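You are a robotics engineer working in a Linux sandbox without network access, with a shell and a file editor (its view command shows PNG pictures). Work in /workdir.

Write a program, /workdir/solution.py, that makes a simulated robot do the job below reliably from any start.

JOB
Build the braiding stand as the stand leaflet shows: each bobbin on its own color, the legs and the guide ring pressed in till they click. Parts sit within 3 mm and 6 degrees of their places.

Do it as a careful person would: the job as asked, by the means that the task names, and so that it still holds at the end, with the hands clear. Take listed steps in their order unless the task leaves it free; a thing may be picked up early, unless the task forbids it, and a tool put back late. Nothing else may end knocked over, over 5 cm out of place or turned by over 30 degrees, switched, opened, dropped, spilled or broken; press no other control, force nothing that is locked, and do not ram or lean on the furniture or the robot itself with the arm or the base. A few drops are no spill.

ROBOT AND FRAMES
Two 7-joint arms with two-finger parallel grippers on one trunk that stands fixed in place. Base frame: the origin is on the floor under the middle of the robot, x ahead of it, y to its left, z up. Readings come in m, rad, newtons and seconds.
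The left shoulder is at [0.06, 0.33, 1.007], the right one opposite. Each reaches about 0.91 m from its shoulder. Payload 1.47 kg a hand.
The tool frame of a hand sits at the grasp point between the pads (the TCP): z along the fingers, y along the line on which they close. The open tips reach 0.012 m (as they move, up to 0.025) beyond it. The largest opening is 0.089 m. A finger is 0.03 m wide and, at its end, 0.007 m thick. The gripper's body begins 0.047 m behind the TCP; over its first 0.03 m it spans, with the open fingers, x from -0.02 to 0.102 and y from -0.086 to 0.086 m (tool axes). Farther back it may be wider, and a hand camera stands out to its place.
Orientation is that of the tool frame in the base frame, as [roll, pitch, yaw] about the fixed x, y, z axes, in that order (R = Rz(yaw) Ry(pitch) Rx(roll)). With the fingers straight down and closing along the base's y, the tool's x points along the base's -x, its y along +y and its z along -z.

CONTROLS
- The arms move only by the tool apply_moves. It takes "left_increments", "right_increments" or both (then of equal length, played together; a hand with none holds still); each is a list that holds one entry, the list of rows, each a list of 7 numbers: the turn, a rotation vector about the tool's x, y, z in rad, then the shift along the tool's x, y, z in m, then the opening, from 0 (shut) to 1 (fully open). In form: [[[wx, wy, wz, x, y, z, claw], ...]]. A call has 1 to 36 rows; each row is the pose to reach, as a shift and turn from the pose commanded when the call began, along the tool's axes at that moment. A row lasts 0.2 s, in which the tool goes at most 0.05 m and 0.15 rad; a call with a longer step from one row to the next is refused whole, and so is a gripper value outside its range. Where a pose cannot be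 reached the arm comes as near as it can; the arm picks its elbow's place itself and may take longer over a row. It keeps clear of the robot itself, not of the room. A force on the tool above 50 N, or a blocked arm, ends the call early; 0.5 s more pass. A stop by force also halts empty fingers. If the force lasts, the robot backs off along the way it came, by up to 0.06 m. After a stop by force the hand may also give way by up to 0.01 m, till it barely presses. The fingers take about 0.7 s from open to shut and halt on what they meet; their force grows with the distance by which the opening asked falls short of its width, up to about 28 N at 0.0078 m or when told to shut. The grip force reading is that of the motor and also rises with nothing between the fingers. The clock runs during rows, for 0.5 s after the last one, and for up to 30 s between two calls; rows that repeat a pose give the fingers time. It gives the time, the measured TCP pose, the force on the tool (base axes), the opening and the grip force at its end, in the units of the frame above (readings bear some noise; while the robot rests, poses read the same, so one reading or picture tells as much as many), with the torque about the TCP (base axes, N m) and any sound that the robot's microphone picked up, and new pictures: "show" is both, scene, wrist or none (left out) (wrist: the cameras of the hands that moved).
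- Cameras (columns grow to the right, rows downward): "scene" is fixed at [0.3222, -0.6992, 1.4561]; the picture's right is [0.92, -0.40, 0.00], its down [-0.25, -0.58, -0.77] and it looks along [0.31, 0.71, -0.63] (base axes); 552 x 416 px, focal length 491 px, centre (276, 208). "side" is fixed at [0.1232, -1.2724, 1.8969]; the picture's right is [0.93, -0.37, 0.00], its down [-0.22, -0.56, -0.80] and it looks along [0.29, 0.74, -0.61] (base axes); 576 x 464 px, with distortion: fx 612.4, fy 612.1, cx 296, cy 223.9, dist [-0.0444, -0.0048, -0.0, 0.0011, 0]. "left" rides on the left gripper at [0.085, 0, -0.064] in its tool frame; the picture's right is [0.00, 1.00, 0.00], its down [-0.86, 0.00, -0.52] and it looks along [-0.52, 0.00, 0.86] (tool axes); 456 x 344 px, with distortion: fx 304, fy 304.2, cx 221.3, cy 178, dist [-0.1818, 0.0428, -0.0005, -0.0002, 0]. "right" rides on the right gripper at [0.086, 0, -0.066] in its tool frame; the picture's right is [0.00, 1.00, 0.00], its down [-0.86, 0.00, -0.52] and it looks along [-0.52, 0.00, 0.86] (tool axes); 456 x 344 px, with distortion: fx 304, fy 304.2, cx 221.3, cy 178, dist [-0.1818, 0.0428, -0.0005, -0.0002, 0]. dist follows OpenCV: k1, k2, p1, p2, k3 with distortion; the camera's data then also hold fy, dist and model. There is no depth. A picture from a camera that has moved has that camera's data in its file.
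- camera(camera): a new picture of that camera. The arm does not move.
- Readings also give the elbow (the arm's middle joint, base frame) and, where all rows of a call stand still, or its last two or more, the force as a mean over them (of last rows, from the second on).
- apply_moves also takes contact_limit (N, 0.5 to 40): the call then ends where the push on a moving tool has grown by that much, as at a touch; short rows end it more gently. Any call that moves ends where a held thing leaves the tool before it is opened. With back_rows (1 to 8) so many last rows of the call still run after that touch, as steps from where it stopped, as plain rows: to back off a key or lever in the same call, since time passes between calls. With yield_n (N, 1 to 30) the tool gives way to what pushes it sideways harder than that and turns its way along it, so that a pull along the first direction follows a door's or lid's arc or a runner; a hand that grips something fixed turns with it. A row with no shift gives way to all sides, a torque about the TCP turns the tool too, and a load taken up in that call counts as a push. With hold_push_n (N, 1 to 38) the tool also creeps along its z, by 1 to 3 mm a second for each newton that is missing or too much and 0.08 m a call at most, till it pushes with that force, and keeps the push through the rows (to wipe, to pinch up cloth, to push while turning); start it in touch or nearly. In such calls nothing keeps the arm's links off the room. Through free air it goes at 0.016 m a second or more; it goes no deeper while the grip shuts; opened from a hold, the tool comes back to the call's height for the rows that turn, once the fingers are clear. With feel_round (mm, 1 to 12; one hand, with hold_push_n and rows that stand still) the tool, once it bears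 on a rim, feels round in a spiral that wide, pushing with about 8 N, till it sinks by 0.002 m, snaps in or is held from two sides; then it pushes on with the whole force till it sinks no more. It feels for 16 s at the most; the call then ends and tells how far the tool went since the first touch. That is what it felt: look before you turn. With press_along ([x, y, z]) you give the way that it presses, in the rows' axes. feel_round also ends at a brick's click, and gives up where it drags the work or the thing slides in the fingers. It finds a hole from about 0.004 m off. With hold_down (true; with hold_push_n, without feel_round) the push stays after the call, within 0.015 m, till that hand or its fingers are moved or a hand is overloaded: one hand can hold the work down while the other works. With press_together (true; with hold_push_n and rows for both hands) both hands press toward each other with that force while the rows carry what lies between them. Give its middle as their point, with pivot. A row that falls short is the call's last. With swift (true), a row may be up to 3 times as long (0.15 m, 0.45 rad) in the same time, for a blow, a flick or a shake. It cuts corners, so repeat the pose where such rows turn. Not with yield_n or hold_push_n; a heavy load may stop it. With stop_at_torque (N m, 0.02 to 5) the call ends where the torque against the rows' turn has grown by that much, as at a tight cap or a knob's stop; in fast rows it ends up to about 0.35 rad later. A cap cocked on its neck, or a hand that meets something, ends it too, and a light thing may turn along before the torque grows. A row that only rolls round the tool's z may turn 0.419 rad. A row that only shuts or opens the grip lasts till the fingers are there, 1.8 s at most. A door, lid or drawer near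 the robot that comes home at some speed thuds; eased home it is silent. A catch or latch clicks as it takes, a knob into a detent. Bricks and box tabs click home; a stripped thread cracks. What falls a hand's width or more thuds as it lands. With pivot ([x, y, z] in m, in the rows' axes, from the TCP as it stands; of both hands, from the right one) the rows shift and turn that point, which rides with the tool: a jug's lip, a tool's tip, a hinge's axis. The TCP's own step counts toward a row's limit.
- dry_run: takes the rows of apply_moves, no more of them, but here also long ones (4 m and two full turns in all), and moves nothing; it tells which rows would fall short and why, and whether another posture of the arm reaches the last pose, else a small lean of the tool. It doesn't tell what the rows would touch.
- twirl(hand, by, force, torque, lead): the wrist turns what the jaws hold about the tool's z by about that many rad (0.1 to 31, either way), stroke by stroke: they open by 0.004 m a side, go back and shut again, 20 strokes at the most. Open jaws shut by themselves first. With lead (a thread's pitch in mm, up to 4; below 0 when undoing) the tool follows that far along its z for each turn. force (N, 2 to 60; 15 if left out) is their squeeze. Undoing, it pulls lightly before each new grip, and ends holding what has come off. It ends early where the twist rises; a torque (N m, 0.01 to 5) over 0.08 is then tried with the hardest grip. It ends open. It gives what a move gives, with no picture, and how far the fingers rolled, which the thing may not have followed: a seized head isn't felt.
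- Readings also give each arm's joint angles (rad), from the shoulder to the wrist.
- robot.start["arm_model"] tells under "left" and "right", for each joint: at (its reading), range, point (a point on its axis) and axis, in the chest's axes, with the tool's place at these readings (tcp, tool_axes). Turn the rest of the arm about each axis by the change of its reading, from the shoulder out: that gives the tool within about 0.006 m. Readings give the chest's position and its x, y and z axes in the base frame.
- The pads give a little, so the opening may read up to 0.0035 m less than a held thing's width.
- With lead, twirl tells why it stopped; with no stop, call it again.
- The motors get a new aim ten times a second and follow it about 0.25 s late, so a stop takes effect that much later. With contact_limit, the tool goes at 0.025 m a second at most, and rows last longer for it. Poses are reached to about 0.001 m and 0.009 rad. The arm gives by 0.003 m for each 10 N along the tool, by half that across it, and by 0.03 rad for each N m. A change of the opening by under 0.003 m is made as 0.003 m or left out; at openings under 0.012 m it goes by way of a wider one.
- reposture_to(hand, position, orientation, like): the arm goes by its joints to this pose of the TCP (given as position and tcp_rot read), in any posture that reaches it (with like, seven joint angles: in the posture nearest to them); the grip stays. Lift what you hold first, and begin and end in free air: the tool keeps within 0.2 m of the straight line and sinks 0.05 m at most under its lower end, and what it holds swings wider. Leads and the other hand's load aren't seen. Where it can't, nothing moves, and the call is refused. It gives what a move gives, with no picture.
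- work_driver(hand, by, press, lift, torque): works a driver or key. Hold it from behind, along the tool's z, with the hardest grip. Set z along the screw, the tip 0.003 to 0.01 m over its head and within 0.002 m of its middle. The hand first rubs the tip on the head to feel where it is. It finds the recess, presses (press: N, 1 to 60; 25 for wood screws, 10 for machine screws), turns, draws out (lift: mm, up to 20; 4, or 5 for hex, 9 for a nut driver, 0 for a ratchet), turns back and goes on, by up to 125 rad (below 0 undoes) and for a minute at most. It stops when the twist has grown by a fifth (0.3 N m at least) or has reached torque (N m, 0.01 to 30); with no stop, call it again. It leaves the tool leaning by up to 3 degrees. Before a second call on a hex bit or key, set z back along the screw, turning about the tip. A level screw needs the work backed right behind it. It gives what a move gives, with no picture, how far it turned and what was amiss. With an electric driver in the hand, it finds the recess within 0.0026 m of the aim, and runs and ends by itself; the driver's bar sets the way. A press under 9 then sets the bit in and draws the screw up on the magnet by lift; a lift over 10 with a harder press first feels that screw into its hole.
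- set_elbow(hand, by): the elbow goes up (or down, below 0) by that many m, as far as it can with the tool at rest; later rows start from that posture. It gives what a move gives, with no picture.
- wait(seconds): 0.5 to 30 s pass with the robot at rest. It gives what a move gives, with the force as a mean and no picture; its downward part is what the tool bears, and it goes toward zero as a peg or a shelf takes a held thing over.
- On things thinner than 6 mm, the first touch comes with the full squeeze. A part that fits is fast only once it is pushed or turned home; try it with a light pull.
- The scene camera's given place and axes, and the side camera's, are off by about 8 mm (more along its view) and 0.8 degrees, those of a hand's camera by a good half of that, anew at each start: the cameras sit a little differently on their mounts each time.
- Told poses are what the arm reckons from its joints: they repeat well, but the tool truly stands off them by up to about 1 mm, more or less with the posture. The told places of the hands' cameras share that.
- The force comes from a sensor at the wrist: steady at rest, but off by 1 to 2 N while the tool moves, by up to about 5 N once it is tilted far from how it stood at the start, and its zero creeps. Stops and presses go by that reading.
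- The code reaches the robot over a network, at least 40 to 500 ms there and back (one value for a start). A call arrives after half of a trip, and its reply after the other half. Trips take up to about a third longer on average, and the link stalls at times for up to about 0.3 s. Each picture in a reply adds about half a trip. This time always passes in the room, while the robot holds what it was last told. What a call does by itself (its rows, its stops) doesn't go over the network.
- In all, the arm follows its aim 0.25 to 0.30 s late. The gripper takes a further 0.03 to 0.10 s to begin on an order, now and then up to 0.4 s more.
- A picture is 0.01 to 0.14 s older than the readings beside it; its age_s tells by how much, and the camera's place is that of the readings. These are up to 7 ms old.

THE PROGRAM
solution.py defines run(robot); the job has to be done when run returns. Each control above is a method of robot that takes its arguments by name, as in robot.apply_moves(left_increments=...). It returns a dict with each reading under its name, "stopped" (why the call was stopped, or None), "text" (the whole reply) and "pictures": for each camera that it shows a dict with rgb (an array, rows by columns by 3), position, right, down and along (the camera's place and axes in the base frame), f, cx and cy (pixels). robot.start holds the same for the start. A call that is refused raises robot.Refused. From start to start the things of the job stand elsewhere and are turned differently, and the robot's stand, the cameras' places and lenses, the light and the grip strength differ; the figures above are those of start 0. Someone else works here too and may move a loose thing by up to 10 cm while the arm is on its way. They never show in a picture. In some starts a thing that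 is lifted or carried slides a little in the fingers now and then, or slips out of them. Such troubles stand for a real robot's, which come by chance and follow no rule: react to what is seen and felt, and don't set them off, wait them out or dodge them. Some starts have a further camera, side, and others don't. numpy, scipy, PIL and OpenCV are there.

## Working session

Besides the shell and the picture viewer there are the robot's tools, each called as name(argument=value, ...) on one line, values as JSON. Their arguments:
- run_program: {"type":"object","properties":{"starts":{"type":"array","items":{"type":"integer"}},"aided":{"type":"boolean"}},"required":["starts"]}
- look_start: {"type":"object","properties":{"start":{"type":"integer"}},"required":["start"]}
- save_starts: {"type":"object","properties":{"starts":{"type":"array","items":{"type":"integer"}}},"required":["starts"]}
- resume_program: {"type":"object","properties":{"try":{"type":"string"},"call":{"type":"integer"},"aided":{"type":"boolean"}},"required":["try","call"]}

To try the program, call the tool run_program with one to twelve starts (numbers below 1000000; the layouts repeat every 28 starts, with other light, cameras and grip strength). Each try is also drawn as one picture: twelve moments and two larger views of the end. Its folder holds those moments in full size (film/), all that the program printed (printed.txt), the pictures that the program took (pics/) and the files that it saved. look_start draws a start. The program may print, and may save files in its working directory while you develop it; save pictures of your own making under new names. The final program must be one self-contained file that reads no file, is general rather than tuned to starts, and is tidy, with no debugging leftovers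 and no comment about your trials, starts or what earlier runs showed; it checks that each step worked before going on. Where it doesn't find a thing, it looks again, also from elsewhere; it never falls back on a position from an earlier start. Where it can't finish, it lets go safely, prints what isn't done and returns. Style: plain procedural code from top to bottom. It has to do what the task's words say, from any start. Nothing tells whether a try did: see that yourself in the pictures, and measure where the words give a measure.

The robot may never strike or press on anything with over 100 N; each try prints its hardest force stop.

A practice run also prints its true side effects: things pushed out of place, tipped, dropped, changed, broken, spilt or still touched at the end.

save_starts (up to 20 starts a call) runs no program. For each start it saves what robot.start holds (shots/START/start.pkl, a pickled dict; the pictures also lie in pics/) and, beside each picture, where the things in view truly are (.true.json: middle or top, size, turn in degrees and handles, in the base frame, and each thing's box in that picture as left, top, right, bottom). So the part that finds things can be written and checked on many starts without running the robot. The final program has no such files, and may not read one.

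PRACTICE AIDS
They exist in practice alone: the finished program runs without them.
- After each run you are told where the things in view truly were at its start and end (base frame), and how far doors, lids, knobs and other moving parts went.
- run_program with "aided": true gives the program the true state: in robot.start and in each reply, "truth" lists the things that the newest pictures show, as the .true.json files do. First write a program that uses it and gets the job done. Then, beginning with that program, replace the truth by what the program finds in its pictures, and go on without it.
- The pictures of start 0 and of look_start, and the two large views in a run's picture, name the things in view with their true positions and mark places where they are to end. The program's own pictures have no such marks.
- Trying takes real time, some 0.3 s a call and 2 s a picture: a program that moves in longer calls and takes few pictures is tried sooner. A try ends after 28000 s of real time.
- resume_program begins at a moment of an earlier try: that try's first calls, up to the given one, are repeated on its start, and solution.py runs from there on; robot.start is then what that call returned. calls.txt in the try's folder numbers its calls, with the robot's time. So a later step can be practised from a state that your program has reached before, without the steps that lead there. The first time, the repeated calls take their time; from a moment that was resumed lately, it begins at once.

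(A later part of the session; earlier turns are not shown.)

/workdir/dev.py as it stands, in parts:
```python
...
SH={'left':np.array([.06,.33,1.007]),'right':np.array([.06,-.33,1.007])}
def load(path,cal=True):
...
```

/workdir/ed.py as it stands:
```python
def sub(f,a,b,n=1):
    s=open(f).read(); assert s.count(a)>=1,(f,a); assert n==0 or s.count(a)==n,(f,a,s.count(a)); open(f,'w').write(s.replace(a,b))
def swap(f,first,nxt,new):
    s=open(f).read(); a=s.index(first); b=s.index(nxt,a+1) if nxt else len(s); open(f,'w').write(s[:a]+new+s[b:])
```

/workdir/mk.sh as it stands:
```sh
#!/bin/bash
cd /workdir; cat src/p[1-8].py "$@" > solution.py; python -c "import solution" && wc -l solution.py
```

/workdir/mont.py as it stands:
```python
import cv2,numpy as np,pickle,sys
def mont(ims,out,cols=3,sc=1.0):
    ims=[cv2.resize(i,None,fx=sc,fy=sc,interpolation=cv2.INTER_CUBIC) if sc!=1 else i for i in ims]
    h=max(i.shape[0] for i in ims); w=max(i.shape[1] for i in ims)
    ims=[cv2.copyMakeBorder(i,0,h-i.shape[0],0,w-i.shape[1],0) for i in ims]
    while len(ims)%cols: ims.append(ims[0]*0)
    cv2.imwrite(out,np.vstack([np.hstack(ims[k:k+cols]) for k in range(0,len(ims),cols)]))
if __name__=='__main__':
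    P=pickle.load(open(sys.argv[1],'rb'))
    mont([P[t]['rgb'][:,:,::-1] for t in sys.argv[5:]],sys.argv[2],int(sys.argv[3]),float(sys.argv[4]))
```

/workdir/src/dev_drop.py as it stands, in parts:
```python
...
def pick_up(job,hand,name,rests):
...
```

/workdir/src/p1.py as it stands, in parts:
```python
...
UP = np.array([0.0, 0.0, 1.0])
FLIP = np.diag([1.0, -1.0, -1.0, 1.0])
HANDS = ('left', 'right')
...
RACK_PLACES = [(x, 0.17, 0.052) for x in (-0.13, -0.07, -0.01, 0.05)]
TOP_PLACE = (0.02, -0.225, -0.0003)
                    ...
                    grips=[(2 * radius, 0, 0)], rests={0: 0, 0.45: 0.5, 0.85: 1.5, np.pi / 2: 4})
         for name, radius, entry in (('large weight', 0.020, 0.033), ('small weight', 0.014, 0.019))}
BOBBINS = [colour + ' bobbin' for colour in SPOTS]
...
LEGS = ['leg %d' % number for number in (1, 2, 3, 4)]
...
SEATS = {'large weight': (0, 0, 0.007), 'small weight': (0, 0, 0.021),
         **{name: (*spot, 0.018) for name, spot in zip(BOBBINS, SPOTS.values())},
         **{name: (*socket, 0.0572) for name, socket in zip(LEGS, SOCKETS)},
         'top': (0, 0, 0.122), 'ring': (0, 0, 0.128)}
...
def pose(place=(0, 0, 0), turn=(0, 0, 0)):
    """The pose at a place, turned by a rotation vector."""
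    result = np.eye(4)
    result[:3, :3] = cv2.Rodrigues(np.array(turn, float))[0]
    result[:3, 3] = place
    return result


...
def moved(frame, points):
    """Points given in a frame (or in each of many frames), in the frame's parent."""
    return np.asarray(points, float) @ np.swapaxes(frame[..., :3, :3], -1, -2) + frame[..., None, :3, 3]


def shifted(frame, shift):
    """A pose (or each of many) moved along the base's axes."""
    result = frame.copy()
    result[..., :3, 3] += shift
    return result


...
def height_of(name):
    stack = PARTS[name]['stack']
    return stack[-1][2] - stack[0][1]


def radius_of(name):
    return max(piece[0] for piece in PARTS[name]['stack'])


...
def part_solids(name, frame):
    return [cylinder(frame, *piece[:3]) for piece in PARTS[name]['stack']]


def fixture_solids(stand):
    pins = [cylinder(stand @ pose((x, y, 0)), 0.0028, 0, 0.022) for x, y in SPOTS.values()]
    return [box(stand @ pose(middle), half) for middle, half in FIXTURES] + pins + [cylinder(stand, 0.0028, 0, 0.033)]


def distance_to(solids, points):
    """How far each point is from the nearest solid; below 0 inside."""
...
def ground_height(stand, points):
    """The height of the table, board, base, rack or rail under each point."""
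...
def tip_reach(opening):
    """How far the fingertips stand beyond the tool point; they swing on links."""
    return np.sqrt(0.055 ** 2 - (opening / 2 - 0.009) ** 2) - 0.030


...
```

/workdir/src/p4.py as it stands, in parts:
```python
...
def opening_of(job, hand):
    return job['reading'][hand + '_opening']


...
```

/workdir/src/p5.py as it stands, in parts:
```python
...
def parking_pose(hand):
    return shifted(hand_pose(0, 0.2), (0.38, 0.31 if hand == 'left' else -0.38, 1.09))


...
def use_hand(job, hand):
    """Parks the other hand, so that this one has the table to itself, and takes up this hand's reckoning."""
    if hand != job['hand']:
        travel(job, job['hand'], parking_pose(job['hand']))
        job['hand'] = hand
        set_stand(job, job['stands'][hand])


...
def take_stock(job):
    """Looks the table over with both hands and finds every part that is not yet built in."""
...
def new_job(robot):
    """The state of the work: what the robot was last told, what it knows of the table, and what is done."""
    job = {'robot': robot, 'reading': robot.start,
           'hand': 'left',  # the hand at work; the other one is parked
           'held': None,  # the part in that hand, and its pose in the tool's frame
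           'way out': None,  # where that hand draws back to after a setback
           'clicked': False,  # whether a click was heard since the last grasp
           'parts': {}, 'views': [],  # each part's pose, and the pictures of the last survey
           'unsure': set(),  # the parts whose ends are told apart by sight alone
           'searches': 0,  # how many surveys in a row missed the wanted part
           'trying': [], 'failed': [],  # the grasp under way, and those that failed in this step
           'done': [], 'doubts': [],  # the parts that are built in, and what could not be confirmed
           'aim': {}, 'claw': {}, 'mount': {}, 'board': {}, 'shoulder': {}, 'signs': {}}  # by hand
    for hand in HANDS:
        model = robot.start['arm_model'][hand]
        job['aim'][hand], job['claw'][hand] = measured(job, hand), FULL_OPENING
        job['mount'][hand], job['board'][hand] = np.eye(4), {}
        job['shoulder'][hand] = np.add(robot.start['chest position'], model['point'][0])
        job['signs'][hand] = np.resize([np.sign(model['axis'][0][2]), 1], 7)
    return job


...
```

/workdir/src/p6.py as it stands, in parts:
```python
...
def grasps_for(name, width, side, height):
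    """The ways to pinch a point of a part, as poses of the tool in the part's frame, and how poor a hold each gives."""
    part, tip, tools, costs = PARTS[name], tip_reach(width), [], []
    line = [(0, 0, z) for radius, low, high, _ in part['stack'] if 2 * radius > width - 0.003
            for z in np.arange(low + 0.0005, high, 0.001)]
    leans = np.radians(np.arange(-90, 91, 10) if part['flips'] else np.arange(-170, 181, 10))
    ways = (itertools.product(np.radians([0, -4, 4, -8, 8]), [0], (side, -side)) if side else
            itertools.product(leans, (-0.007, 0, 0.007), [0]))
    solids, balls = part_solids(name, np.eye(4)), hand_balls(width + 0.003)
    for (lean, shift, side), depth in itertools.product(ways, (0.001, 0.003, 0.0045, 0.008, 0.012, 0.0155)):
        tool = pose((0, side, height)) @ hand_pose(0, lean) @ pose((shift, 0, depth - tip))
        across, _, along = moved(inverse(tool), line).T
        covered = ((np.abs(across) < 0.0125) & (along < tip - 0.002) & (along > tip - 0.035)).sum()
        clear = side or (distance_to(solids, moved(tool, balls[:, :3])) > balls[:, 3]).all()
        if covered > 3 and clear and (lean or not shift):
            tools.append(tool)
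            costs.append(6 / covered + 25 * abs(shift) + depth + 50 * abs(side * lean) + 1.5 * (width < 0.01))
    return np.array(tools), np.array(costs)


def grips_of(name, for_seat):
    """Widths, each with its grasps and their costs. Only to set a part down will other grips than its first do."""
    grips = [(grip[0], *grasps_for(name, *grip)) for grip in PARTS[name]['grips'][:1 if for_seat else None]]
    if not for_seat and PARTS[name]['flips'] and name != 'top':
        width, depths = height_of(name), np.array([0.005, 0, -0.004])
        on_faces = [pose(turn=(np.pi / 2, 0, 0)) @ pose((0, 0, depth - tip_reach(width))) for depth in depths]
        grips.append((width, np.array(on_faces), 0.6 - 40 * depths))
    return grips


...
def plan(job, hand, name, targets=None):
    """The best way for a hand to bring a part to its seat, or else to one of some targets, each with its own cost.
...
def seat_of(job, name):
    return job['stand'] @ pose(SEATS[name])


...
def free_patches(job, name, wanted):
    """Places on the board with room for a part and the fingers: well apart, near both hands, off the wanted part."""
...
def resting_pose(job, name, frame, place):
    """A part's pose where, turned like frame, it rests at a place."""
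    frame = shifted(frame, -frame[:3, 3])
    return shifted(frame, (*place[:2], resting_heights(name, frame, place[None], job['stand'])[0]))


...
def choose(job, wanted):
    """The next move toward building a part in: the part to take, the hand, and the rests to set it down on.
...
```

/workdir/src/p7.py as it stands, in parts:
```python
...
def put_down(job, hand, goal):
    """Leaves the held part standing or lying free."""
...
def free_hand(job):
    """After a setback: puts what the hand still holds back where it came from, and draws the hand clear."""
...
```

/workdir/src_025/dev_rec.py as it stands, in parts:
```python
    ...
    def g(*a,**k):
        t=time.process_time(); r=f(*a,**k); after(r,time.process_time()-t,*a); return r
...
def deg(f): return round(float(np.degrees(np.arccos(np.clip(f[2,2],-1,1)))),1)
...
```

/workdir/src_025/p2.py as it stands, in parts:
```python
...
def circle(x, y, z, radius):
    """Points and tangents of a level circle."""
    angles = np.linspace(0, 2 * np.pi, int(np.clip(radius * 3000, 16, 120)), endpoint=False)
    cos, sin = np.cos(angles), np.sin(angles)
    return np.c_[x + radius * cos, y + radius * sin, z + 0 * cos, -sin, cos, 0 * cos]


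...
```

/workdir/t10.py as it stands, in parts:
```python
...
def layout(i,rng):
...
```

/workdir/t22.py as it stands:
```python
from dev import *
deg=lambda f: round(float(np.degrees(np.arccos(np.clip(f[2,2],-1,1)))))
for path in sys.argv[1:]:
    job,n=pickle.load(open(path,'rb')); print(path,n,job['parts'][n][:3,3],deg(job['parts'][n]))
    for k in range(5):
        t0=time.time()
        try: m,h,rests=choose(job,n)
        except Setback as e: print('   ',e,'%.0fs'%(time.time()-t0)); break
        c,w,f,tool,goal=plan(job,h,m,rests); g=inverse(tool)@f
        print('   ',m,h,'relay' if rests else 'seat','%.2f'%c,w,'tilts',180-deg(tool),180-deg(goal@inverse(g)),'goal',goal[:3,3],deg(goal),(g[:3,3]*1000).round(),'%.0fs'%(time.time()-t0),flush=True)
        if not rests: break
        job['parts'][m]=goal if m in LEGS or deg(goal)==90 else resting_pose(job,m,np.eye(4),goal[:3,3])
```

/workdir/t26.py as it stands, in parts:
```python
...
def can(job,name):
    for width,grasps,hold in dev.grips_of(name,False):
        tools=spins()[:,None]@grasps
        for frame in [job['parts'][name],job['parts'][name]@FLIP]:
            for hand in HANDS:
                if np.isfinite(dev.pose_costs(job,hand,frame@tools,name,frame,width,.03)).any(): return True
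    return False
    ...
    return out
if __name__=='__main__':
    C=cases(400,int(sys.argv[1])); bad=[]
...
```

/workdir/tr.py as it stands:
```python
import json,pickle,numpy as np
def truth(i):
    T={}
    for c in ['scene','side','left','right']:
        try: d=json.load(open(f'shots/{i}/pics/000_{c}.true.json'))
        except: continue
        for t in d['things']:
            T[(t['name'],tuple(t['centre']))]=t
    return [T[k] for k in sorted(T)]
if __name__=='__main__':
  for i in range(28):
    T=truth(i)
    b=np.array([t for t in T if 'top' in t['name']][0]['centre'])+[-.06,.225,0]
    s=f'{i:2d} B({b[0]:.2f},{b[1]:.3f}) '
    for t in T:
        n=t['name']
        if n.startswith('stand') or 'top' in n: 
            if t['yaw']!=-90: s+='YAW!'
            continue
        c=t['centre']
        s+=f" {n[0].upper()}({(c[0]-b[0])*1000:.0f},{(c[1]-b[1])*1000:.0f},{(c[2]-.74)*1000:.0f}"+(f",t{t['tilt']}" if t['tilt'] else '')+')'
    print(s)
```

```bash
cd /workdir && cat > e1.py <<'PY'
from ed import *
swap('src/p6.py',"        width, depths = height_of(name)","    return grips\n","""        width, ways = height_of(name), list(itertools.product((0, -0.17, 0.17), (0, -0.008, 0.008), (0.005, 0, -0.004)))
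        on_faces = [pose(turn=(np.pi / 2 + skew, 0, 0)) @ pose((shift, 0, depth - tip_reach(width)))
                    for skew, shift, depth in ways]
        costs = [0.6 + 8 * abs(skew) + 60 * abs(shift) - 40 * depth for skew, shift, depth in ways]
        grips.append((width, np.array(on_faces), np.array(costs)))
""")
PY
python e1.py; (timeout 550 python t27.py rack- base+x > o1.txt 2>&1 &); timeout 550 python t27.py board+x leaflet wall > o2.txt 2>&1; sleep 10; cat o1.txt o2.txt; python t22.py cases/027*
```

```text
rack- 0 of 24 []
base+x 1 of 24 [[0.85, 0.0]]
board+x 0 of 24 []
leaflet 0 of 24 []
wall 1 of 24 [[0.83, 0.57]]
cases/027_start401_1811.pkl ring [ 0.63  -0.211  0.761] 180
    ring right relay 11.88 0.042 tilts 40 57 goal [ 0.517 -0.009  0.776] 83 [-10.   0.  24.] 11s
    ring right seat 2.19 0.054 tilts 10 10 goal [ 0.692 -0.035  0.9  ] 0 [-8.  0. 24.] 2s
cases/027_start423_791.pkl green bobbin [0.785 0.199 0.761] 90
    green bobbin left relay 7.63 0.036 tilts 11 52 goal [ 0.566 -0.037  0.771] 29 [ 0.  0. 28.] 5s
    green bobbin left seat 0.43 0.03 tilts 10 10 goal [0.74  0.131 0.789] 0 [-0.  0. 20.] 3s
```

```bash
cd /workdir && cat > t28.py <<'PY'
# ring and weights lying flat anywhere
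from t26 import *
def fcases(name,n,seed,flip=False):
    rng=np.random.default_rng(seed); k=0; done=list(SEATS)[:list(SEATS).index(name)]
    while k<n:
        stand=pose((rng.choice([.59,.64,.69,.74],p=[.08,.27,.6,.05]),rng.choice([-.085,-.035,.015,.065]),.7708))
        P={m:stand@pose(p) for m,p in zip(LEGS+['top'],RACK_PLACES+[TOP_PLACE])}; P.update({m:stand@pose(SEATS[m]) for m in done})
        job=dict(shoulder=SH,stand=stand,parts=P,done=done,failed=[],held=None,aim={h:parking_pose(h) for h in HANDS})
        xy=(rng.uniform(-.22,.172-radius_of(name)),rng.uniform(-.3,.22)); f=resting_pose(job,name,FLIP if flip else np.eye(4),moved(stand,[(*xy,0)])[0])
        skin=moved(f,np.vstack([circle(0,0,z,radius_of(name)*s)[::3,:3] for z in(-.005,.005) for s in(1,.5,.1)]))
        if np.ptp(ground_height(stand,skin))>.001 or distance_to(fixture_solids(stand)[9:]+[s for m,g in P.items() for s in part_solids(m,g)],skin).min()<0: continue
        P[name]=f; k+=1; yield job,name,xy
if __name__=='__main__':
  for name,flip in [('ring',False),('ring',True)] if sys.argv[1]=='r' else [('large weight',False),('small weight',False)]:
    bad=[]
    for job,n,xy in fcases(name,200,1,flip):
        if not can(job,n) and not can({**job,'parts':{m:f for m,f in job['parts'].items() if m in job['done']+[n,'top']}},n): bad.append((np.round(xy,2).tolist(),round(job['parts'][n][0,3],2)))
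    print(name,flip,len(bad),sorted(bad))
PY
(timeout 550 python t28.py r > o1.txt 2>&1 &); timeout 550 python t28.py w > o2.txt 2>&1; sleep 45; cat o1.txt o2.txt | sed 's/np.float64//g' | cut -c1-900; grep -n "" runs/027_start423/calls.txt | awk '$3>=790 && $3<800' | head -5
```

```text
large weight False 11 [([-0.05, -0.22], (0.64)), ([-0.01, -0.22], (0.63)), ([0.01, -0.29], (0.7)), ([0.03, -0.21], (0.62)), ([0.04, -0.23], (0.68)), ([0.04, -0.23], (0.68)), ([0.04, -0.21], (0.73)), ([0.06, -0.23], (0.75)), ([0.06, -0.22], (0.65)), ([0.06, -0.22], (0.75)), ([0.09, -0.21], (0.78))]
small weight False 18 [([-0.02, -0.24], (0.62)), ([-0.02, -0.17], (0.57)), ([-0.0, -0.22], (0.64)), ([0.01, -0.29], (0.7)), ([0.01, -0.28], (0.7)), ([0.01, -0.28], (0.7)), ([0.01, -0.17], (0.65)), ([0.01, -0.16], (0.65)), ([0.04, -0.23], (0.68)), ([0.04, -0.23], (0.68)), ([0.04, -0.21], (0.73)), ([0.06, -0.23], (0.75)), ([0.06, -0.22], (0.65)), ([0.06, -0.22], (0.75)), ([0.07, -0.21], (0.76)), ([0.08, -0.17], (0.72)), ([0.09, -0.21], (0.78)), ([0.09, -0.19], (0.78))]
```

```bash
cd /workdir && sleep 120; cat o1.txt | sed 's/np.float64//g' | cut -c1-900; pgrep -f t28 | wc -l; head -3 runs/027_start423/calls.txt; awk '$2>=788 && $2<792' runs/027_start423/calls.txt | head; awk '$2>=1809 && $2<1812' runs/027_start401/calls.txt | head -4
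```

```text
ring False 0 []
ring True 0 []
0
1 4.0 s reposture_to
2 7.6 s reposture_to
3 9.7 s reposture_to
431 789.4 s reposture_to
432 790.4 s apply_moves
433 790.6 s camera
1050 1809.7 s reposture_to
1051 1810.7 s apply_moves
1052 1810.8 s camera
```

```bash
cd /workdir && cat > e1.py <<'PY'
from ed import *
sub('src/p6.py',"""        clear = side or (distance_to(solids, moved(tool, balls[:, :3])) > balls[:, 3]).all()
""","""        clear = side or (distance_to(solids, moved(tool, balls[:, :3] + 0.002 * UP)) > balls[:, 3]).all()
""")
import pickle,glob
S=pickle.load(open(sorted(glob.glob('shots/*/start.pkl'))[0],'rb'))
import numpy as np
model={h:{k:np.array(S['arm_model'][h][k]).tolist() for k in('point','axis')} for h in('left','right')}
open('src/dev_resume.py','w').write('''
# practice only: goes on from a moment of an earlier try
NDONE=3
_nj=new_job
def new_job(robot):
    robot.start.setdefault('arm_model',%r); robot.start.setdefault('pictures',{})
    job=_nj(robot); job['claw']={h:opening_of(job,h) for h in HANDS}; return job
_gr=get_ready
def get_ready(job):
    _gr(job); job['done']=list(SEATS)[:NDONE]; job['parts'].update({n:seat_of(job,n) for n in job['done']})
'''%model)
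PY
python - <<'PY'
from dev import *
print({n:[len(g[1]) for g in grips_of(n,False)] for n in('large weight','small weight','red bobbin','leg 1','top','ring')})
PY
python e1.py; python - <<'PY'
from dev import *
print({n:[len(g[1]) for g in grips_of(n,False)] for n in('large weight','small weight','red bobbin','leg 1','top','ring')})
PY
python t22.py cases/027_start401* cases/02[12]*; ./mk.sh src/dev_rec.py src/dev_resume.py
```

```text
{'large weight': [316, 27], 'small weight': [316, 27], 'red bobbin': [320, 27], 'leg 1': [477, 380, 497, 478, 502, 492, 388, 126, 152], 'top': [60], 'ring': [505, 63]}
{'large weight': [316, 27], 'small weight': [316, 27], 'red bobbin': [320, 27], 'leg 1': [472, 376, 485, 470, 487, 486, 384, 106, 139], 'top': [60], 'ring': [505, 35]}
cases/027_start401_1811.pkl ring [ 0.63  -0.211  0.761] 180
    ring right relay 12.32 0.042 tilts 40 57 goal [ 0.517 -0.009  0.776] 83 [-10.   0.  26.] 9s
    ring right seat 2.19 0.054 tilts 10 10 goal [ 0.692 -0.035  0.9  ] 0 [-8.  0. 24.] 2s
cases/021_start242_270.pkl small weight [ 0.686 -0.032  0.786] 91
    small weight right seat 4.31 0.028 tilts 61 30 goal [0.69  0.014 0.795] 0 [-7.  0. 24.] 1s
cases/021_start244_535.pkl leg 2 [ 0.671 -0.071  0.79 ] 84
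    leg 2 left relay 7.45 0.0072 tilts 13 10 goal [0.625 0.209 0.756] 90 [75.  0. 34.] 22s
    leg 2 left seat 2.17 0.016 tilts 30 60 goal [ 0.726 -0.05   0.828] 0 [-33.   0.  41.] 1s
cases/022_start252_897.pkl leg 1 [0.699 0.04  0.789] 81
    leg 1 left relay 7.09 0.0092 tilts 1 10 goal [0.515 0.311 0.756] 90 [75.  0. 10.] 22s
    leg 1 left seat 2.15 0.016 tilts 30 60 goal [ 0.725 -0.02   0.828] 0 [-33.   0.  41.] 1s
cases/022_start259_403.pkl red bobbin [0.643 0.176 0.779] 91
    leg 2 left relay 6.06 0.016 tilts 40 50 goal [0.514 0.31  0.755] 90 [-24.  -0.  53.] 43s
    red bobbin left seat 3.03 0.03 tilts 51 40 goal [0.755 0.015 0.788] 0 [ 0.  0. 24.] 1s
cases/022_start261_601.pkl red bobbin [0.709 0.121 0.784] 0
    green bobbin left relay 3.73 0.03 tilts 20 20 goal [ 0.516 -0.008  0.767] 0 [-7. -0. 22.] 8s
    red bobbin right seat 3.93 0.03 tilts 40 40 goal [ 0.757 -0.035  0.789] 0 [ 7.  0. 24.] 1s
1723 solution.py
```

```bash
cd /workdir && cat >> solution.py <<'PY'
SEATS_ALL=SEATS
_bi=build_in
def build_in(job,name):
    if len(job['done'])>NDONE: job['done'].append(name); return
    _bi(job,name)
PY
tail -12 solution.py | head -5 | cut -c1-100
```

```text
_nj=new_job
def new_job(robot):
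    robot.start.setdefault('arm_model',{'left': {'point': [[0.06, 0.33, 0.0], [0.06, 0.33, 0.0], [0.
    job=_nj(robot); job['claw']={h:opening_of(job,h) for h in HANDS}; return job
_gr=get_ready
```

resume_program(try="runs/027_start423", call=432, aided=true)

```text
start 423: the program ran to its end; ended at 1086 s after 160 calls; force stops 0; side effects: none; picture: runs/028_start423/film.png
truly, at the start (base frame, m): large counterweight middle [0.576, -0.036, 0.755], turned -94.0 degrees; small counterweight middle [0.652, -0.208, 0.755], turned -174.0 degrees; wound bobbin middle [0.635, 0.304, 0.766], turned 71.0 degrees; wound bobbin middle [0.693, 0.425, 0.755], turned -7.0 degrees; wound bobbin middle [0.563, 0.381, 0.766], turned -32.0 degrees; wound bobbin middle [0.723, 0.294, 0.766], turned -40.0 degrees; round stand top middle [0.76, -0.16, 0.77], turned -90.0 degrees; stand leg middle [0.61, 0.235, 0.823], turned -90.0 degrees; stand leg middle [0.67, 0.235, 0.823], turned -90.0 degrees; stand leg middle [0.73, 0.235, 0.823], turned -90.0 degrees; stand leg middle [0.79, 0.235, 0.823], turned -90.0 degrees; guide ring middle [0.526, -0.278, 0.754], turned 8.0 degrees; stand parts board middle [0.7, 0.065, 0.753], turned -90.0 degrees
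truly, at the end (base frame, m): large counterweight middle [0.74, 0.065, 0.778], turned -96.0 degrees; small counterweight middle [0.741, 0.065, 0.792], turned -105.0 degrees; wound bobbin middle [0.635, 0.304, 0.766], turned 71.0 degrees; wound bobbin middle [0.807, 0.065, 0.789], turned 41.0 degrees; wound bobbin middle [0.563, 0.381, 0.766], turned -32.0 degrees; wound bobbin middle [0.741, 0.131, 0.789], turned -88.0 degrees; round stand top middle [0.76, -0.16, 0.77], turned -90.0 degrees; stand leg middle [0.61, 0.235, 0.823], turned -90.0 degrees; stand leg middle [0.67, 0.235, 0.823], turned -90.0 degrees; stand leg middle [0.565, 0.05, 0.756], turned 90.0 degrees; stand leg middle [0.567, -0.13, 0.756], turned 90.0 degrees; guide ring middle [0.526, -0.279, 0.754], turned 8.0 degrees
```

```bash
cd /workdir && python t20.py runs/028_start423 | cut -c1-300; sed -i 's/^NDONE=3/NDONE=11/' solution.py
```

```text
== 028_start423
green bobbin: L-relay (7.96 10>10 ['w36 to 90']) [0.567,-0.034,0.762]/90 L (2.11 40>50)
```

resume_program(try="runs/027_start401", call=1051, aided=true)

```text
start 401: the program ran to its end; ended at 1852 s after 30 calls; force stops 0; side effects: none; picture: runs/029_start401/film.png
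truly, at the start (base frame, m): large counterweight middle [0.471, -0.035, 0.752], turned -94.0 degrees; small counterweight middle [0.601, -0.374, 0.747], turned -34.0 degrees; wound bobbin middle [0.672, 0.285, 0.766], turned 133.0 degrees; wound bobbin middle [0.579, 0.179, 0.766], turned 51.0 degrees; wound bobbin middle [0.61, 0.308, 0.761], turned -161.0 degrees; wound bobbin middle [0.692, 0.094, 0.766], turned 46.0 degrees; round stand top middle [0.71, -0.26, 0.77], turned -90.0 degrees; stand leg middle [0.56, 0.135, 0.823], turned -90.0 degrees; stand leg middle [0.62, 0.135, 0.823], turned -90.0 degrees; stand leg middle [0.68, 0.135, 0.823], turned -90.0 degrees; stand leg middle [0.74, 0.135, 0.823], turned -90.0 degrees; guide ring middle [0.523, -0.236, 0.758], turned -70.0 degrees; stand parts board middle [0.65, -0.035, 0.753], turned -90.0 degrees; stand base middle [0.69, -0.035, 0.776], turned -90.0 degrees
truly, at the end (base frame, m): large counterweight middle [0.689, -0.036, 0.778], turned 40.0 degrees; small counterweight middle [0.69, -0.036, 0.792], turned 80.0 degrees; wound bobbin middle [0.69, -0.101, 0.789], turned -164.0 degrees; wound bobbin middle [0.757, -0.035, 0.789], turned 7.0 degrees; wound bobbin middle [0.625, -0.035, 0.789], turned 91.0 degrees; wound bobbin middle [0.691, 0.032, 0.789], turned -30.0 degrees; round stand top middle [0.69, -0.035, 0.893], turned 0.0 degrees; stand leg middle [0.725, -0.034, 0.785], turned 39.0 degrees; stand leg middle [0.726, 0.001, 0.828], turned -127.0 degrees; stand leg middle [0.654, -0.071, 0.828], turned -105.0 degrees; stand leg middle [0.654, 0.001, 0.828], turned -108.0 degrees; guide ring middle [0.666, -0.222, 0.766], turned 101.0 degrees
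not done: nothing was built, as the base was not found
```

```bash
cd /workdir && cat > src/dev_ring.py <<'PY'

# practice only: turns the ring over, then lets the program set it right
def _run(robot):
    job=new_job(robot); get_ready(job); take_stock(job); name='ring'
    rests=[(resting_pose(job,name,pose(turn=h*np.pi/4*UP)@pose(turn=(0,t,0)),p),0) for p in free_patches(job,name,name) for h in range(8) for t in (1.85,2.0)]
    hand=min(HANDS,key=lambda h:plan(job,h,name,rests)[0]); use_hand(job,hand)
    put_down(job,hand,pick_up(job,hand,name,rests)); job['trying']=[]; take_stock(job)
    for k in range(8):
        print('ring',job['parts'][name][:3,3].round(3),deg(job['parts'][name]))
        if deg(job['parts'][name])<5: break
        try:
            if choose(job,name)[2] is None: print('could go to its seat'); break
            build_in(job,name)
        except Setback as e:
            print(e); free_hand(job); take_stock(job)
PY
./mk.sh src/dev_rec.py src/dev_ring.py
```

```text
1728 solution.py
```

run_program(starts=[429,433,441], aided=true)

```text
start 429: the program ran to its end; ended at 204 s after 121 calls; force stops 0; side effects: none; picture: runs/030_start429/film.png
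truly, at the start (base frame, m): large counterweight middle [0.471, -0.035, 0.752], turned -94.0 degrees; small counterweight middle [0.601, -0.374, 0.747], turned -34.0 degrees; wound bobbin middle [0.672, 0.285, 0.766], turned 133.0 degrees; wound bobbin middle [0.579, 0.179, 0.766], turned 51.0 degrees; wound bobbin middle [0.61, 0.308, 0.761], turned -161.0 degrees; wound bobbin middle [0.692, 0.094, 0.766], turned 46.0 degrees; round stand top middle [0.71, -0.26, 0.77], turned -90.0 degrees; stand leg middle [0.56, 0.135, 0.823], turned -90.0 degrees; stand leg middle [0.62, 0.135, 0.823], turned -90.0 degrees; stand leg middle [0.68, 0.135, 0.823], turned -90.0 degrees; stand leg middle [0.74, 0.135, 0.823], turned -90.0 degrees; guide ring middle [0.523, -0.236, 0.758], turned -70.0 degrees
truly, at the end (base frame, m): large counterweight middle [0.471, -0.035, 0.752], turned -94.0 degrees; small counterweight middle [0.601, -0.374, 0.747], turned -34.0 degrees; wound bobbin middle [0.672, 0.285, 0.766], turned 133.0 degrees; wound bobbin middle [0.579, 0.179, 0.766], turned 51.0 degrees; wound bobbin middle [0.61, 0.308, 0.761], turned -161.0 degrees; wound bobbin middle [0.692, 0.094, 0.766], turned 46.0 degrees; round stand top middle [0.71, -0.26, 0.77], turned -90.0 degrees; stand leg middle [0.56, 0.135, 0.823], turned -90.0 degrees; stand leg middle [0.62, 0.135, 0.823], turned -90.0 degrees; stand leg middle [0.68, 0.135, 0.823], turned -90.0 degrees; stand leg middle [0.74, 0.135, 0.823], turned -90.0 degrees; guide ring middle [0.516, 0.085, 0.758], turned -152.0 degrees; stand base middle [0.69, -0.035, 0.776], turned -90.0 degrees; stand parts board middle [0.65, -0.035, 0.753], turned -90.0 degrees; stand leaflet middle [0.971, -0.026, 0.873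], turned -94.0 degrees
ring [0.516 0.083 0.758] 0.2

start 433: the program ran to its end; ended at 247 s after 121 calls; force stops 0; side effects: none; picture: runs/030_start433/film.png
truly, at the start (base frame, m): large counterweight middle [0.455, 0.041, 0.755], turned 88.0 degrees; small counterweight middle [0.461, -0.309, 0.747], turned 20.0 degrees; wound bobbin middle [0.509, 0.19, 0.766], turned 75.0 degrees; wound bobbin middle [0.626, 0.314, 0.766], turned -35.0 degrees; wound bobbin middle [0.675, 0.373, 0.766], turned -134.0 degrees; wound bobbin middle [0.451, 0.162, 0.766], turned 26.0 degrees; round stand top middle [0.66, -0.16, 0.77], turned -90.0 degrees; stand leg middle [0.51, 0.235, 0.823], turned -90.0 degrees; stand leg middle [0.57, 0.235, 0.823], turned -90.0 degrees; stand leg middle [0.63, 0.235, 0.823], turned -90.0 degrees; stand leg middle [0.69, 0.235, 0.823], turned -90.0 degrees; guide ring middle [0.44, -0.167, 0.758], turned -133.0 degrees; stand parts board middle [0.6, 0.065, 0.753], turned -90.0 degrees; stand base middle [0.64, 0.065, 0.776], turned -90.0 degrees
truly, at the end (base frame, m): large counterweight middle [0.455, 0.041, 0.755], turned 88.0 degrees; small counterweight middle [0.461, -0.309, 0.747], turned 20.0 degrees; wound bobbin middle [0.509, 0.19, 0.766], turned 75.0 degrees; wound bobbin middle [0.626, 0.314, 0.766], turned -35.0 degrees; wound bobbin middle [0.675, 0.373, 0.766], turned -134.0 degrees; wound bobbin middle [0.451, 0.162, 0.766], turned 26.0 degrees; round stand top middle [0.66, -0.16, 0.77], turned -90.0 degrees; stand leg middle [0.51, 0.235, 0.823], turned -90.0 degrees; stand leg middle [0.57, 0.235, 0.823], turned -90.0 degrees; stand leg middle [0.63, 0.235, 0.823], turned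 -90.0 degrees; stand leg middle [0.69, 0.235, 0.823], turned -90.0 degrees; guide ring middle [0.468, -0.038, 0.758], turned 158.0 degrees; stand base middle [0.64, 0.065, 0.776], turned -90.0 degrees; stand parts board middle [0.6, 0.065, 0.753], turned -90.0 degrees; stand leaflet middle [0.895, 0.113, 0.873], turned -86.0 degrees
ring [ 0.468 -0.038  0.759] 0.2

start 441: the program ran to its end; ended at 187 s after 120 calls; force stops 0; side effects: none; picture: runs/030_start441/film.png
truly, at the start (base frame, m): large counterweight middle [0.6, -0.127, 0.755], turned -16.0 degrees; small counterweight middle [0.662, -0.302, 0.755], turned -92.0 degrees; wound bobbin middle [0.521, 0.37, 0.755], turned 4.0 degrees; wound bobbin middle [0.491, 0.093, 0.766], turned 28.0 degrees; wound bobbin middle [0.784, 0.371, 0.755], turned 176.0 degrees; wound bobbin middle [0.699, 0.331, 0.766], turned -117.0 degrees; round stand top middle [0.71, -0.21, 0.77], turned -90.0 degrees; stand leg middle [0.56, 0.185, 0.823], turned -90.0 degrees; stand leg middle [0.62, 0.185, 0.823], turned -90.0 degrees; stand leg middle [0.68, 0.185, 0.823], turned -90.0 degrees; stand leg middle [0.74, 0.185, 0.823], turned -90.0 degrees; guide ring middle [0.591, -0.369, 0.75], turned -137.0 degrees; stand parts board middle [0.65, 0.015, 0.753], turned -90.0 degrees; stand base middle [0.69, 0.015, 0.776], turned -90.0 degrees
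truly, at the end (base frame, m): large counterweight middle [0.6, -0.127, 0.755], turned -16.0 degrees; small counterweight middle [0.662, -0.302, 0.755], turned -92.0 degrees; wound bobbin middle [0.521, 0.37, 0.755], turned 4.0 degrees; wound bobbin middle [0.491, 0.093, 0.766], turned 28.0 degrees; wound bobbin middle [0.784, 0.371, 0.755], turned 176.0 degrees; wound bobbin middle [0.699, 0.331, 0.766], turned -117.0 degrees; round stand top middle [0.71, -0.21, 0.77], turned -90.0 degrees; stand leg middle [0.56, 0.185, 0.823], turned -90.0 degrees; stand leg middle [0.62, 0.185, 0.823], turned -90.0 degrees; stand leg middle [0.68, 0.185, 0.823], turned -90.0 degrees; stand leg middle [0.74, 0.185, 0.823], turned -90.0 degrees; guide ring middle [0.556, -0.007, 0.758], turned -43.0 degrees; stand base middle [0.69, 0.015, 0.776], turned -90.0 degrees; stand parts board middle [0.65, 0.015, 0.753], turned -90.0 degrees; stand leaflet middle [0.988, 0.058, 0.873], turned -100.0 degrees
ring [ 0.556 -0.006  0.758] 0.4
```

```bash
cd /workdir; ./mk.sh; grep -E "plan|feel_to|set_fingers|SETB" runs/030_start441/log.txt | cut -c1-190 | tail -6; python - <<'PY'
import pickle,glob
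for p in sorted(glob.glob('/workdir/runs/030_*/data.pkl')):
    D=pickle.load(open(p,'rb')); print([(round(v['time']),t['tilt'],t['centre']) for v in D['views'] for t in v['truth'] or [] if t['name']=='guide ring'][-3:])
PY
```

```text
1624 solution.py
  67.7   plan right 3.42 pick tilt 50 [ 1.   1.1 -2.4] place tilt 56 [-2.   0.7 -0.5] grasp [-12.    0.   21.6] w54 to 106 2.1s
  67.7   plan right 3.42 pick tilt 50 [ 1.   1.1 -2.4] place tilt 56 [-2.   0.7 -0.5] grasp [-12.    0.   21.6] w54 to 106 2.0s
 102.3   plan right 3.41 pick tilt 50 [ 1.   1.1 -2.4] place tilt 56 [-2.   0.7 -0.5] grasp [-12.    0.   21.6] w54 to 106 1.8s
 110.4     feel_to r [ 0.5877 -0.3786  0.7714] lag [-0.4 -0.7 -0.5] F [-0.7 -0.1 -0.2] op 0.068    
 111.9     set_fingers r [ 0.5885 -0.3782  0.7718] lag [ 0.5 -0.1  0. ] F [-0.6  0.2 -0.1] op 0.054    
 123.1     feel_to r [ 0.4908 -0.0017  0.78  ] lag [ 0.6 -0.1  6. ] F [ 0.  -0.4 -0.7] op 0.054  touch  
[(195, 0, [0.516, 0.085, 0.758]), (200, 0, [0.516, 0.085, 0.758]), (203, 0, [0.516, 0.085, 0.758])]
[(235, 0, [0.468, -0.038, 0.758]), (242, 0, [0.468, -0.038, 0.758]), (246, 0, [0.468, -0.038, 0.758])]
[(180, 0, [0.556, -0.007, 0.758]), (184, 0, [0.556, -0.007, 0.758]), (187, 0, [0.556, -0.007, 0.758])]
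```

```bash
cd /workdir && grep " look .*guide ring" runs/027_start401/log.txt | cut -c1-130 | tail -7; python - <<'PY'
from dev import *
import t10
for k in (9,13,21):
    L=t10.layout(k,np.random.default_rng(0)); job=dict(shoulder=SH,stand=L['stand'],parts=L['parts'],done=[],failed=[],held=None,aim={h:parking_pose(h) for h in HANDS}); name='ring'
    for t in (2.05,2.12):
        rests=[(shifted(resting_pose(job,name,pose(turn=h*np.pi/4*UP)@pose(turn=(0,t,0)),p),.006*UP),0) for p in free_patches(job,name,name) for h in range(8)]
        print(k,t,[round(plan(job,h,name,rests)[0],2) for h in HANDS])
PY
```

```text
1724.2   look [ 0.5235 -0.2364  0.7572] 0.1 truth guide ring err [ 0.5 -0.4 -0.8] tilt 0 4.0s
1843.5   look [ 0.6285 -0.2107  0.7585] 179.0 truth guide ring err [0.5 0.3 0.5] tilt 180 5.2s
1962.3   look [ 0.6283 -0.2109  0.7585] 179.1 truth guide ring err [0.3 0.1 0.5] tilt 180 4.8s
2081.8   look [ 0.6298 -0.2116  0.7588] 178.7 truth guide ring err [ 0.8 -0.6  0.8] tilt 180 5.2s
2185.8   look [ 0.6303 -0.213   0.7612] 178.6 truth guide ring err [ 2.3 -0.   3.2] tilt 180 4.3s
2309.3   look [ 0.5206 -0.0179  0.7732] 89.8 truth guide ring err [ 0.6 -0.9 -1.8] tilt 90 5.2s
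2424.6   look [ 0.5112 -0.0093  0.7565] 0.2 truth guide ring err [ 1.2 -0.3 -1.5] tilt 0 5.2s
9 2.05 [np.float64(5.74), np.float64(4.03)]
9 2.12 [np.float64(5.89), np.float64(4.17)]
13 2.05 [np.float64(4.04), np.float64(3.96)]
13 2.12 [np.float64(4.19), np.float64(4.17)]
21 2.05 [inf, np.float64(3.96)]
21 2.12 [inf, np.float64(4.12)]
```

```bash
cd /workdir && sed -i 's/(resting_pose(job,name,pose(turn=h\*np.pi\/4\*UP)@pose(turn=(0,t,0)),p),0)/(shifted(resting_pose(job,name,pose(turn=h*np.pi\/4*UP)@pose(turn=(0,t,0)),p),.006*UP),0)/; s/(1.85,2.0)/(2.15,)/' src/dev_ring.py && grep -c "2.15" src/dev_ring.py && ./mk.sh src/dev_rec.py src/dev_ring.py
```

```text
1
1728 solution.py
```

run_program(starts=[429,433,441], aided=true)

```text
start 429: the program crashed; ended at 109 s after 56 calls; force stops 0; side effects: none; picture: runs/031_start429/film.png
truly, at the start (base frame, m): large counterweight middle [0.471, -0.035, 0.752], turned -94.0 degrees; small counterweight middle [0.601, -0.374, 0.747], turned -34.0 degrees; wound bobbin middle [0.672, 0.285, 0.766], turned 133.0 degrees; wound bobbin middle [0.579, 0.179, 0.766], turned 51.0 degrees; wound bobbin middle [0.61, 0.308, 0.761], turned -161.0 degrees; wound bobbin middle [0.692, 0.094, 0.766], turned 46.0 degrees; round stand top middle [0.71, -0.26, 0.77], turned -90.0 degrees; stand leg middle [0.56, 0.135, 0.823], turned -90.0 degrees; stand leg middle [0.62, 0.135, 0.823], turned -90.0 degrees; stand leg middle [0.68, 0.135, 0.823], turned -90.0 degrees; stand leg middle [0.74, 0.135, 0.823], turned -90.0 degrees; guide ring middle [0.523, -0.236, 0.758], turned -70.0 degrees
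truly, at the end (base frame, m): large counterweight middle [0.471, -0.035, 0.752], turned -94.0 degrees; small counterweight middle [0.601, -0.374, 0.747], turned -34.0 degrees; wound bobbin middle [0.672, 0.285, 0.766], turned 133.0 degrees; wound bobbin middle [0.579, 0.179, 0.766], turned 51.0 degrees; wound bobbin middle [0.61, 0.308, 0.761], turned -161.0 degrees; wound bobbin middle [0.692, 0.094, 0.766], turned 46.0 degrees; round stand top middle [0.71, -0.26, 0.77], turned -90.0 degrees; stand leg middle [0.56, 0.135, 0.823], turned -90.0 degrees; stand leg middle [0.62, 0.135, 0.823], turned -90.0 degrees; stand leg middle [0.68, 0.135, 0.823], turned -90.0 degrees; stand leg middle [0.74, 0.135, 0.823], turned -90.0 degrees; guide ring middle [0.523, -0.236, 0.758], turned -70.0 degrees
Traceback (most recent call last):
  File "solution.py", line 1711, in run
    try: _run(robot)
         ~~~~^^^^^^^
  File "solution.py", line 1720, in _run
    put_down(job,hand,pick_up(job,hand,name,rests)); job['trying']=[]; take_stock(job)
                      ~~~~~~~^^^^^^^^^^^^^^^^^^^^^
  File "solution.py", line 1389, in pick_up
    raise Setback('no grasp was found')
<run_path>.Setback: no grasp was found

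start 433: the program crashed; ended at 135 s after 56 calls; force stops 0; side effects: none; picture: runs/031_start433/film.png
truly, at the start (base frame, m): large counterweight middle [0.455, 0.041, 0.755], turned 88.0 degrees; small counterweight middle [0.461, -0.309, 0.747], turned 20.0 degrees; wound bobbin middle [0.509, 0.19, 0.766], turned 75.0 degrees; wound bobbin middle [0.626, 0.314, 0.766], turned -35.0 degrees; wound bobbin middle [0.675, 0.373, 0.766], turned -134.0 degrees; wound bobbin middle [0.451, 0.162, 0.766], turned 26.0 degrees; round stand top middle [0.66, -0.16, 0.77], turned -90.0 degrees; stand leg middle [0.51, 0.235, 0.823], turned -90.0 degrees; stand leg middle [0.57, 0.235, 0.823], turned -90.0 degrees; stand leg middle [0.63, 0.235, 0.823], turned -90.0 degrees; stand leg middle [0.69, 0.235, 0.823], turned -90.0 degrees; guide ring middle [0.44, -0.167, 0.758], turned -133.0 degrees; stand parts board middle [0.6, 0.065, 0.753], turned -90.0 degrees; stand base middle [0.64, 0.065, 0.776], turned -90.0 degrees
truly, at the end (base frame, m): large counterweight middle [0.455, 0.041, 0.755], turned 88.0 degrees; small counterweight middle [0.461, -0.309, 0.747], turned 20.0 degrees; wound bobbin middle [0.509, 0.19, 0.766], turned 75.0 degrees; wound bobbin middle [0.626, 0.314, 0.766], turned -35.0 degrees; wound bobbin middle [0.675, 0.373, 0.766], turned -134.0 degrees; wound bobbin middle [0.451, 0.162, 0.766], turned 26.0 degrees; round stand top middle [0.66, -0.16, 0.77], turned -90.0 degrees; stand leg middle [0.51, 0.235, 0.823], turned -90.0 degrees; stand leg middle [0.57, 0.235, 0.823], turned -90.0 degrees; stand leg middle [0.63, 0.235, 0.823], turned -90.0 degrees; stand leg middle [0.69, 0.235, 0.823], turned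 -90.0 degrees; guide ring middle [0.44, -0.167, 0.758], turned -133.0 degrees
Traceback (most recent call last):
  File "solution.py", line 1711, in run
    try: _run(robot)
         ~~~~^^^^^^^
  File "solution.py", line 1720, in _run
    put_down(job,hand,pick_up(job,hand,name,rests)); job['trying']=[]; take_stock(job)
                      ~~~~~~~^^^^^^^^^^^^^^^^^^^^^
  File "solution.py", line 1389, in pick_up
    raise Setback('no grasp was found')
<run_path>.Setback: no grasp was found

start 441: the program crashed; ended at 102 s after 56 calls; force stops 0; side effects: none; picture: runs/031_start441/film.png
truly, at the start (base frame, m): large counterweight middle [0.6, -0.127, 0.755], turned -16.0 degrees; small counterweight middle [0.662, -0.302, 0.755], turned -92.0 degrees; wound bobbin middle [0.521, 0.37, 0.755], turned 4.0 degrees; wound bobbin middle [0.491, 0.093, 0.766], turned 28.0 degrees; wound bobbin middle [0.784, 0.371, 0.755], turned 176.0 degrees; wound bobbin middle [0.699, 0.331, 0.766], turned -117.0 degrees; round stand top middle [0.71, -0.21, 0.77], turned -90.0 degrees; stand leg middle [0.56, 0.185, 0.823], turned -90.0 degrees; stand leg middle [0.62, 0.185, 0.823], turned -90.0 degrees; stand leg middle [0.68, 0.185, 0.823], turned -90.0 degrees; stand leg middle [0.74, 0.185, 0.823], turned -90.0 degrees; guide ring middle [0.591, -0.369, 0.75], turned -137.0 degrees; stand parts board middle [0.65, 0.015, 0.753], turned -90.0 degrees; stand base middle [0.69, 0.015, 0.776], turned -90.0 degrees
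truly, at the end (base frame, m): large counterweight middle [0.6, -0.127, 0.755], turned -16.0 degrees; small counterweight middle [0.662, -0.302, 0.755], turned -92.0 degrees; wound bobbin middle [0.521, 0.37, 0.755], turned 4.0 degrees; wound bobbin middle [0.491, 0.093, 0.766], turned 28.0 degrees; wound bobbin middle [0.784, 0.371, 0.755], turned 176.0 degrees; wound bobbin middle [0.699, 0.331, 0.766], turned -117.0 degrees; round stand top middle [0.71, -0.21, 0.77], turned -90.0 degrees; stand leg middle [0.56, 0.185, 0.823], turned -90.0 degrees; stand leg middle [0.62, 0.185, 0.823], turned -90.0 degrees; stand leg middle [0.68, 0.185, 0.823], turned -90.0 degrees; stand leg middle [0.74, 0.185, 0.823], turned -90.0 degrees; guide ring middle [0.591, -0.369, 0.75], turned -137.0 degrees
Traceback (most recent call last):
  File "solution.py", line 1711, in run
    try: _run(robot)
         ~~~~^^^^^^^
  File "solution.py", line 1720, in _run
    put_down(job,hand,pick_up(job,hand,name,rests)); job['trying']=[]; take_stock(job)
                      ~~~~~~~^^^^^^^^^^^^^^^^^^^^^
  File "solution.py", line 1389, in pick_up
    raise Setback('no grasp was found')
<run_path>.Setback: no grasp was found
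```

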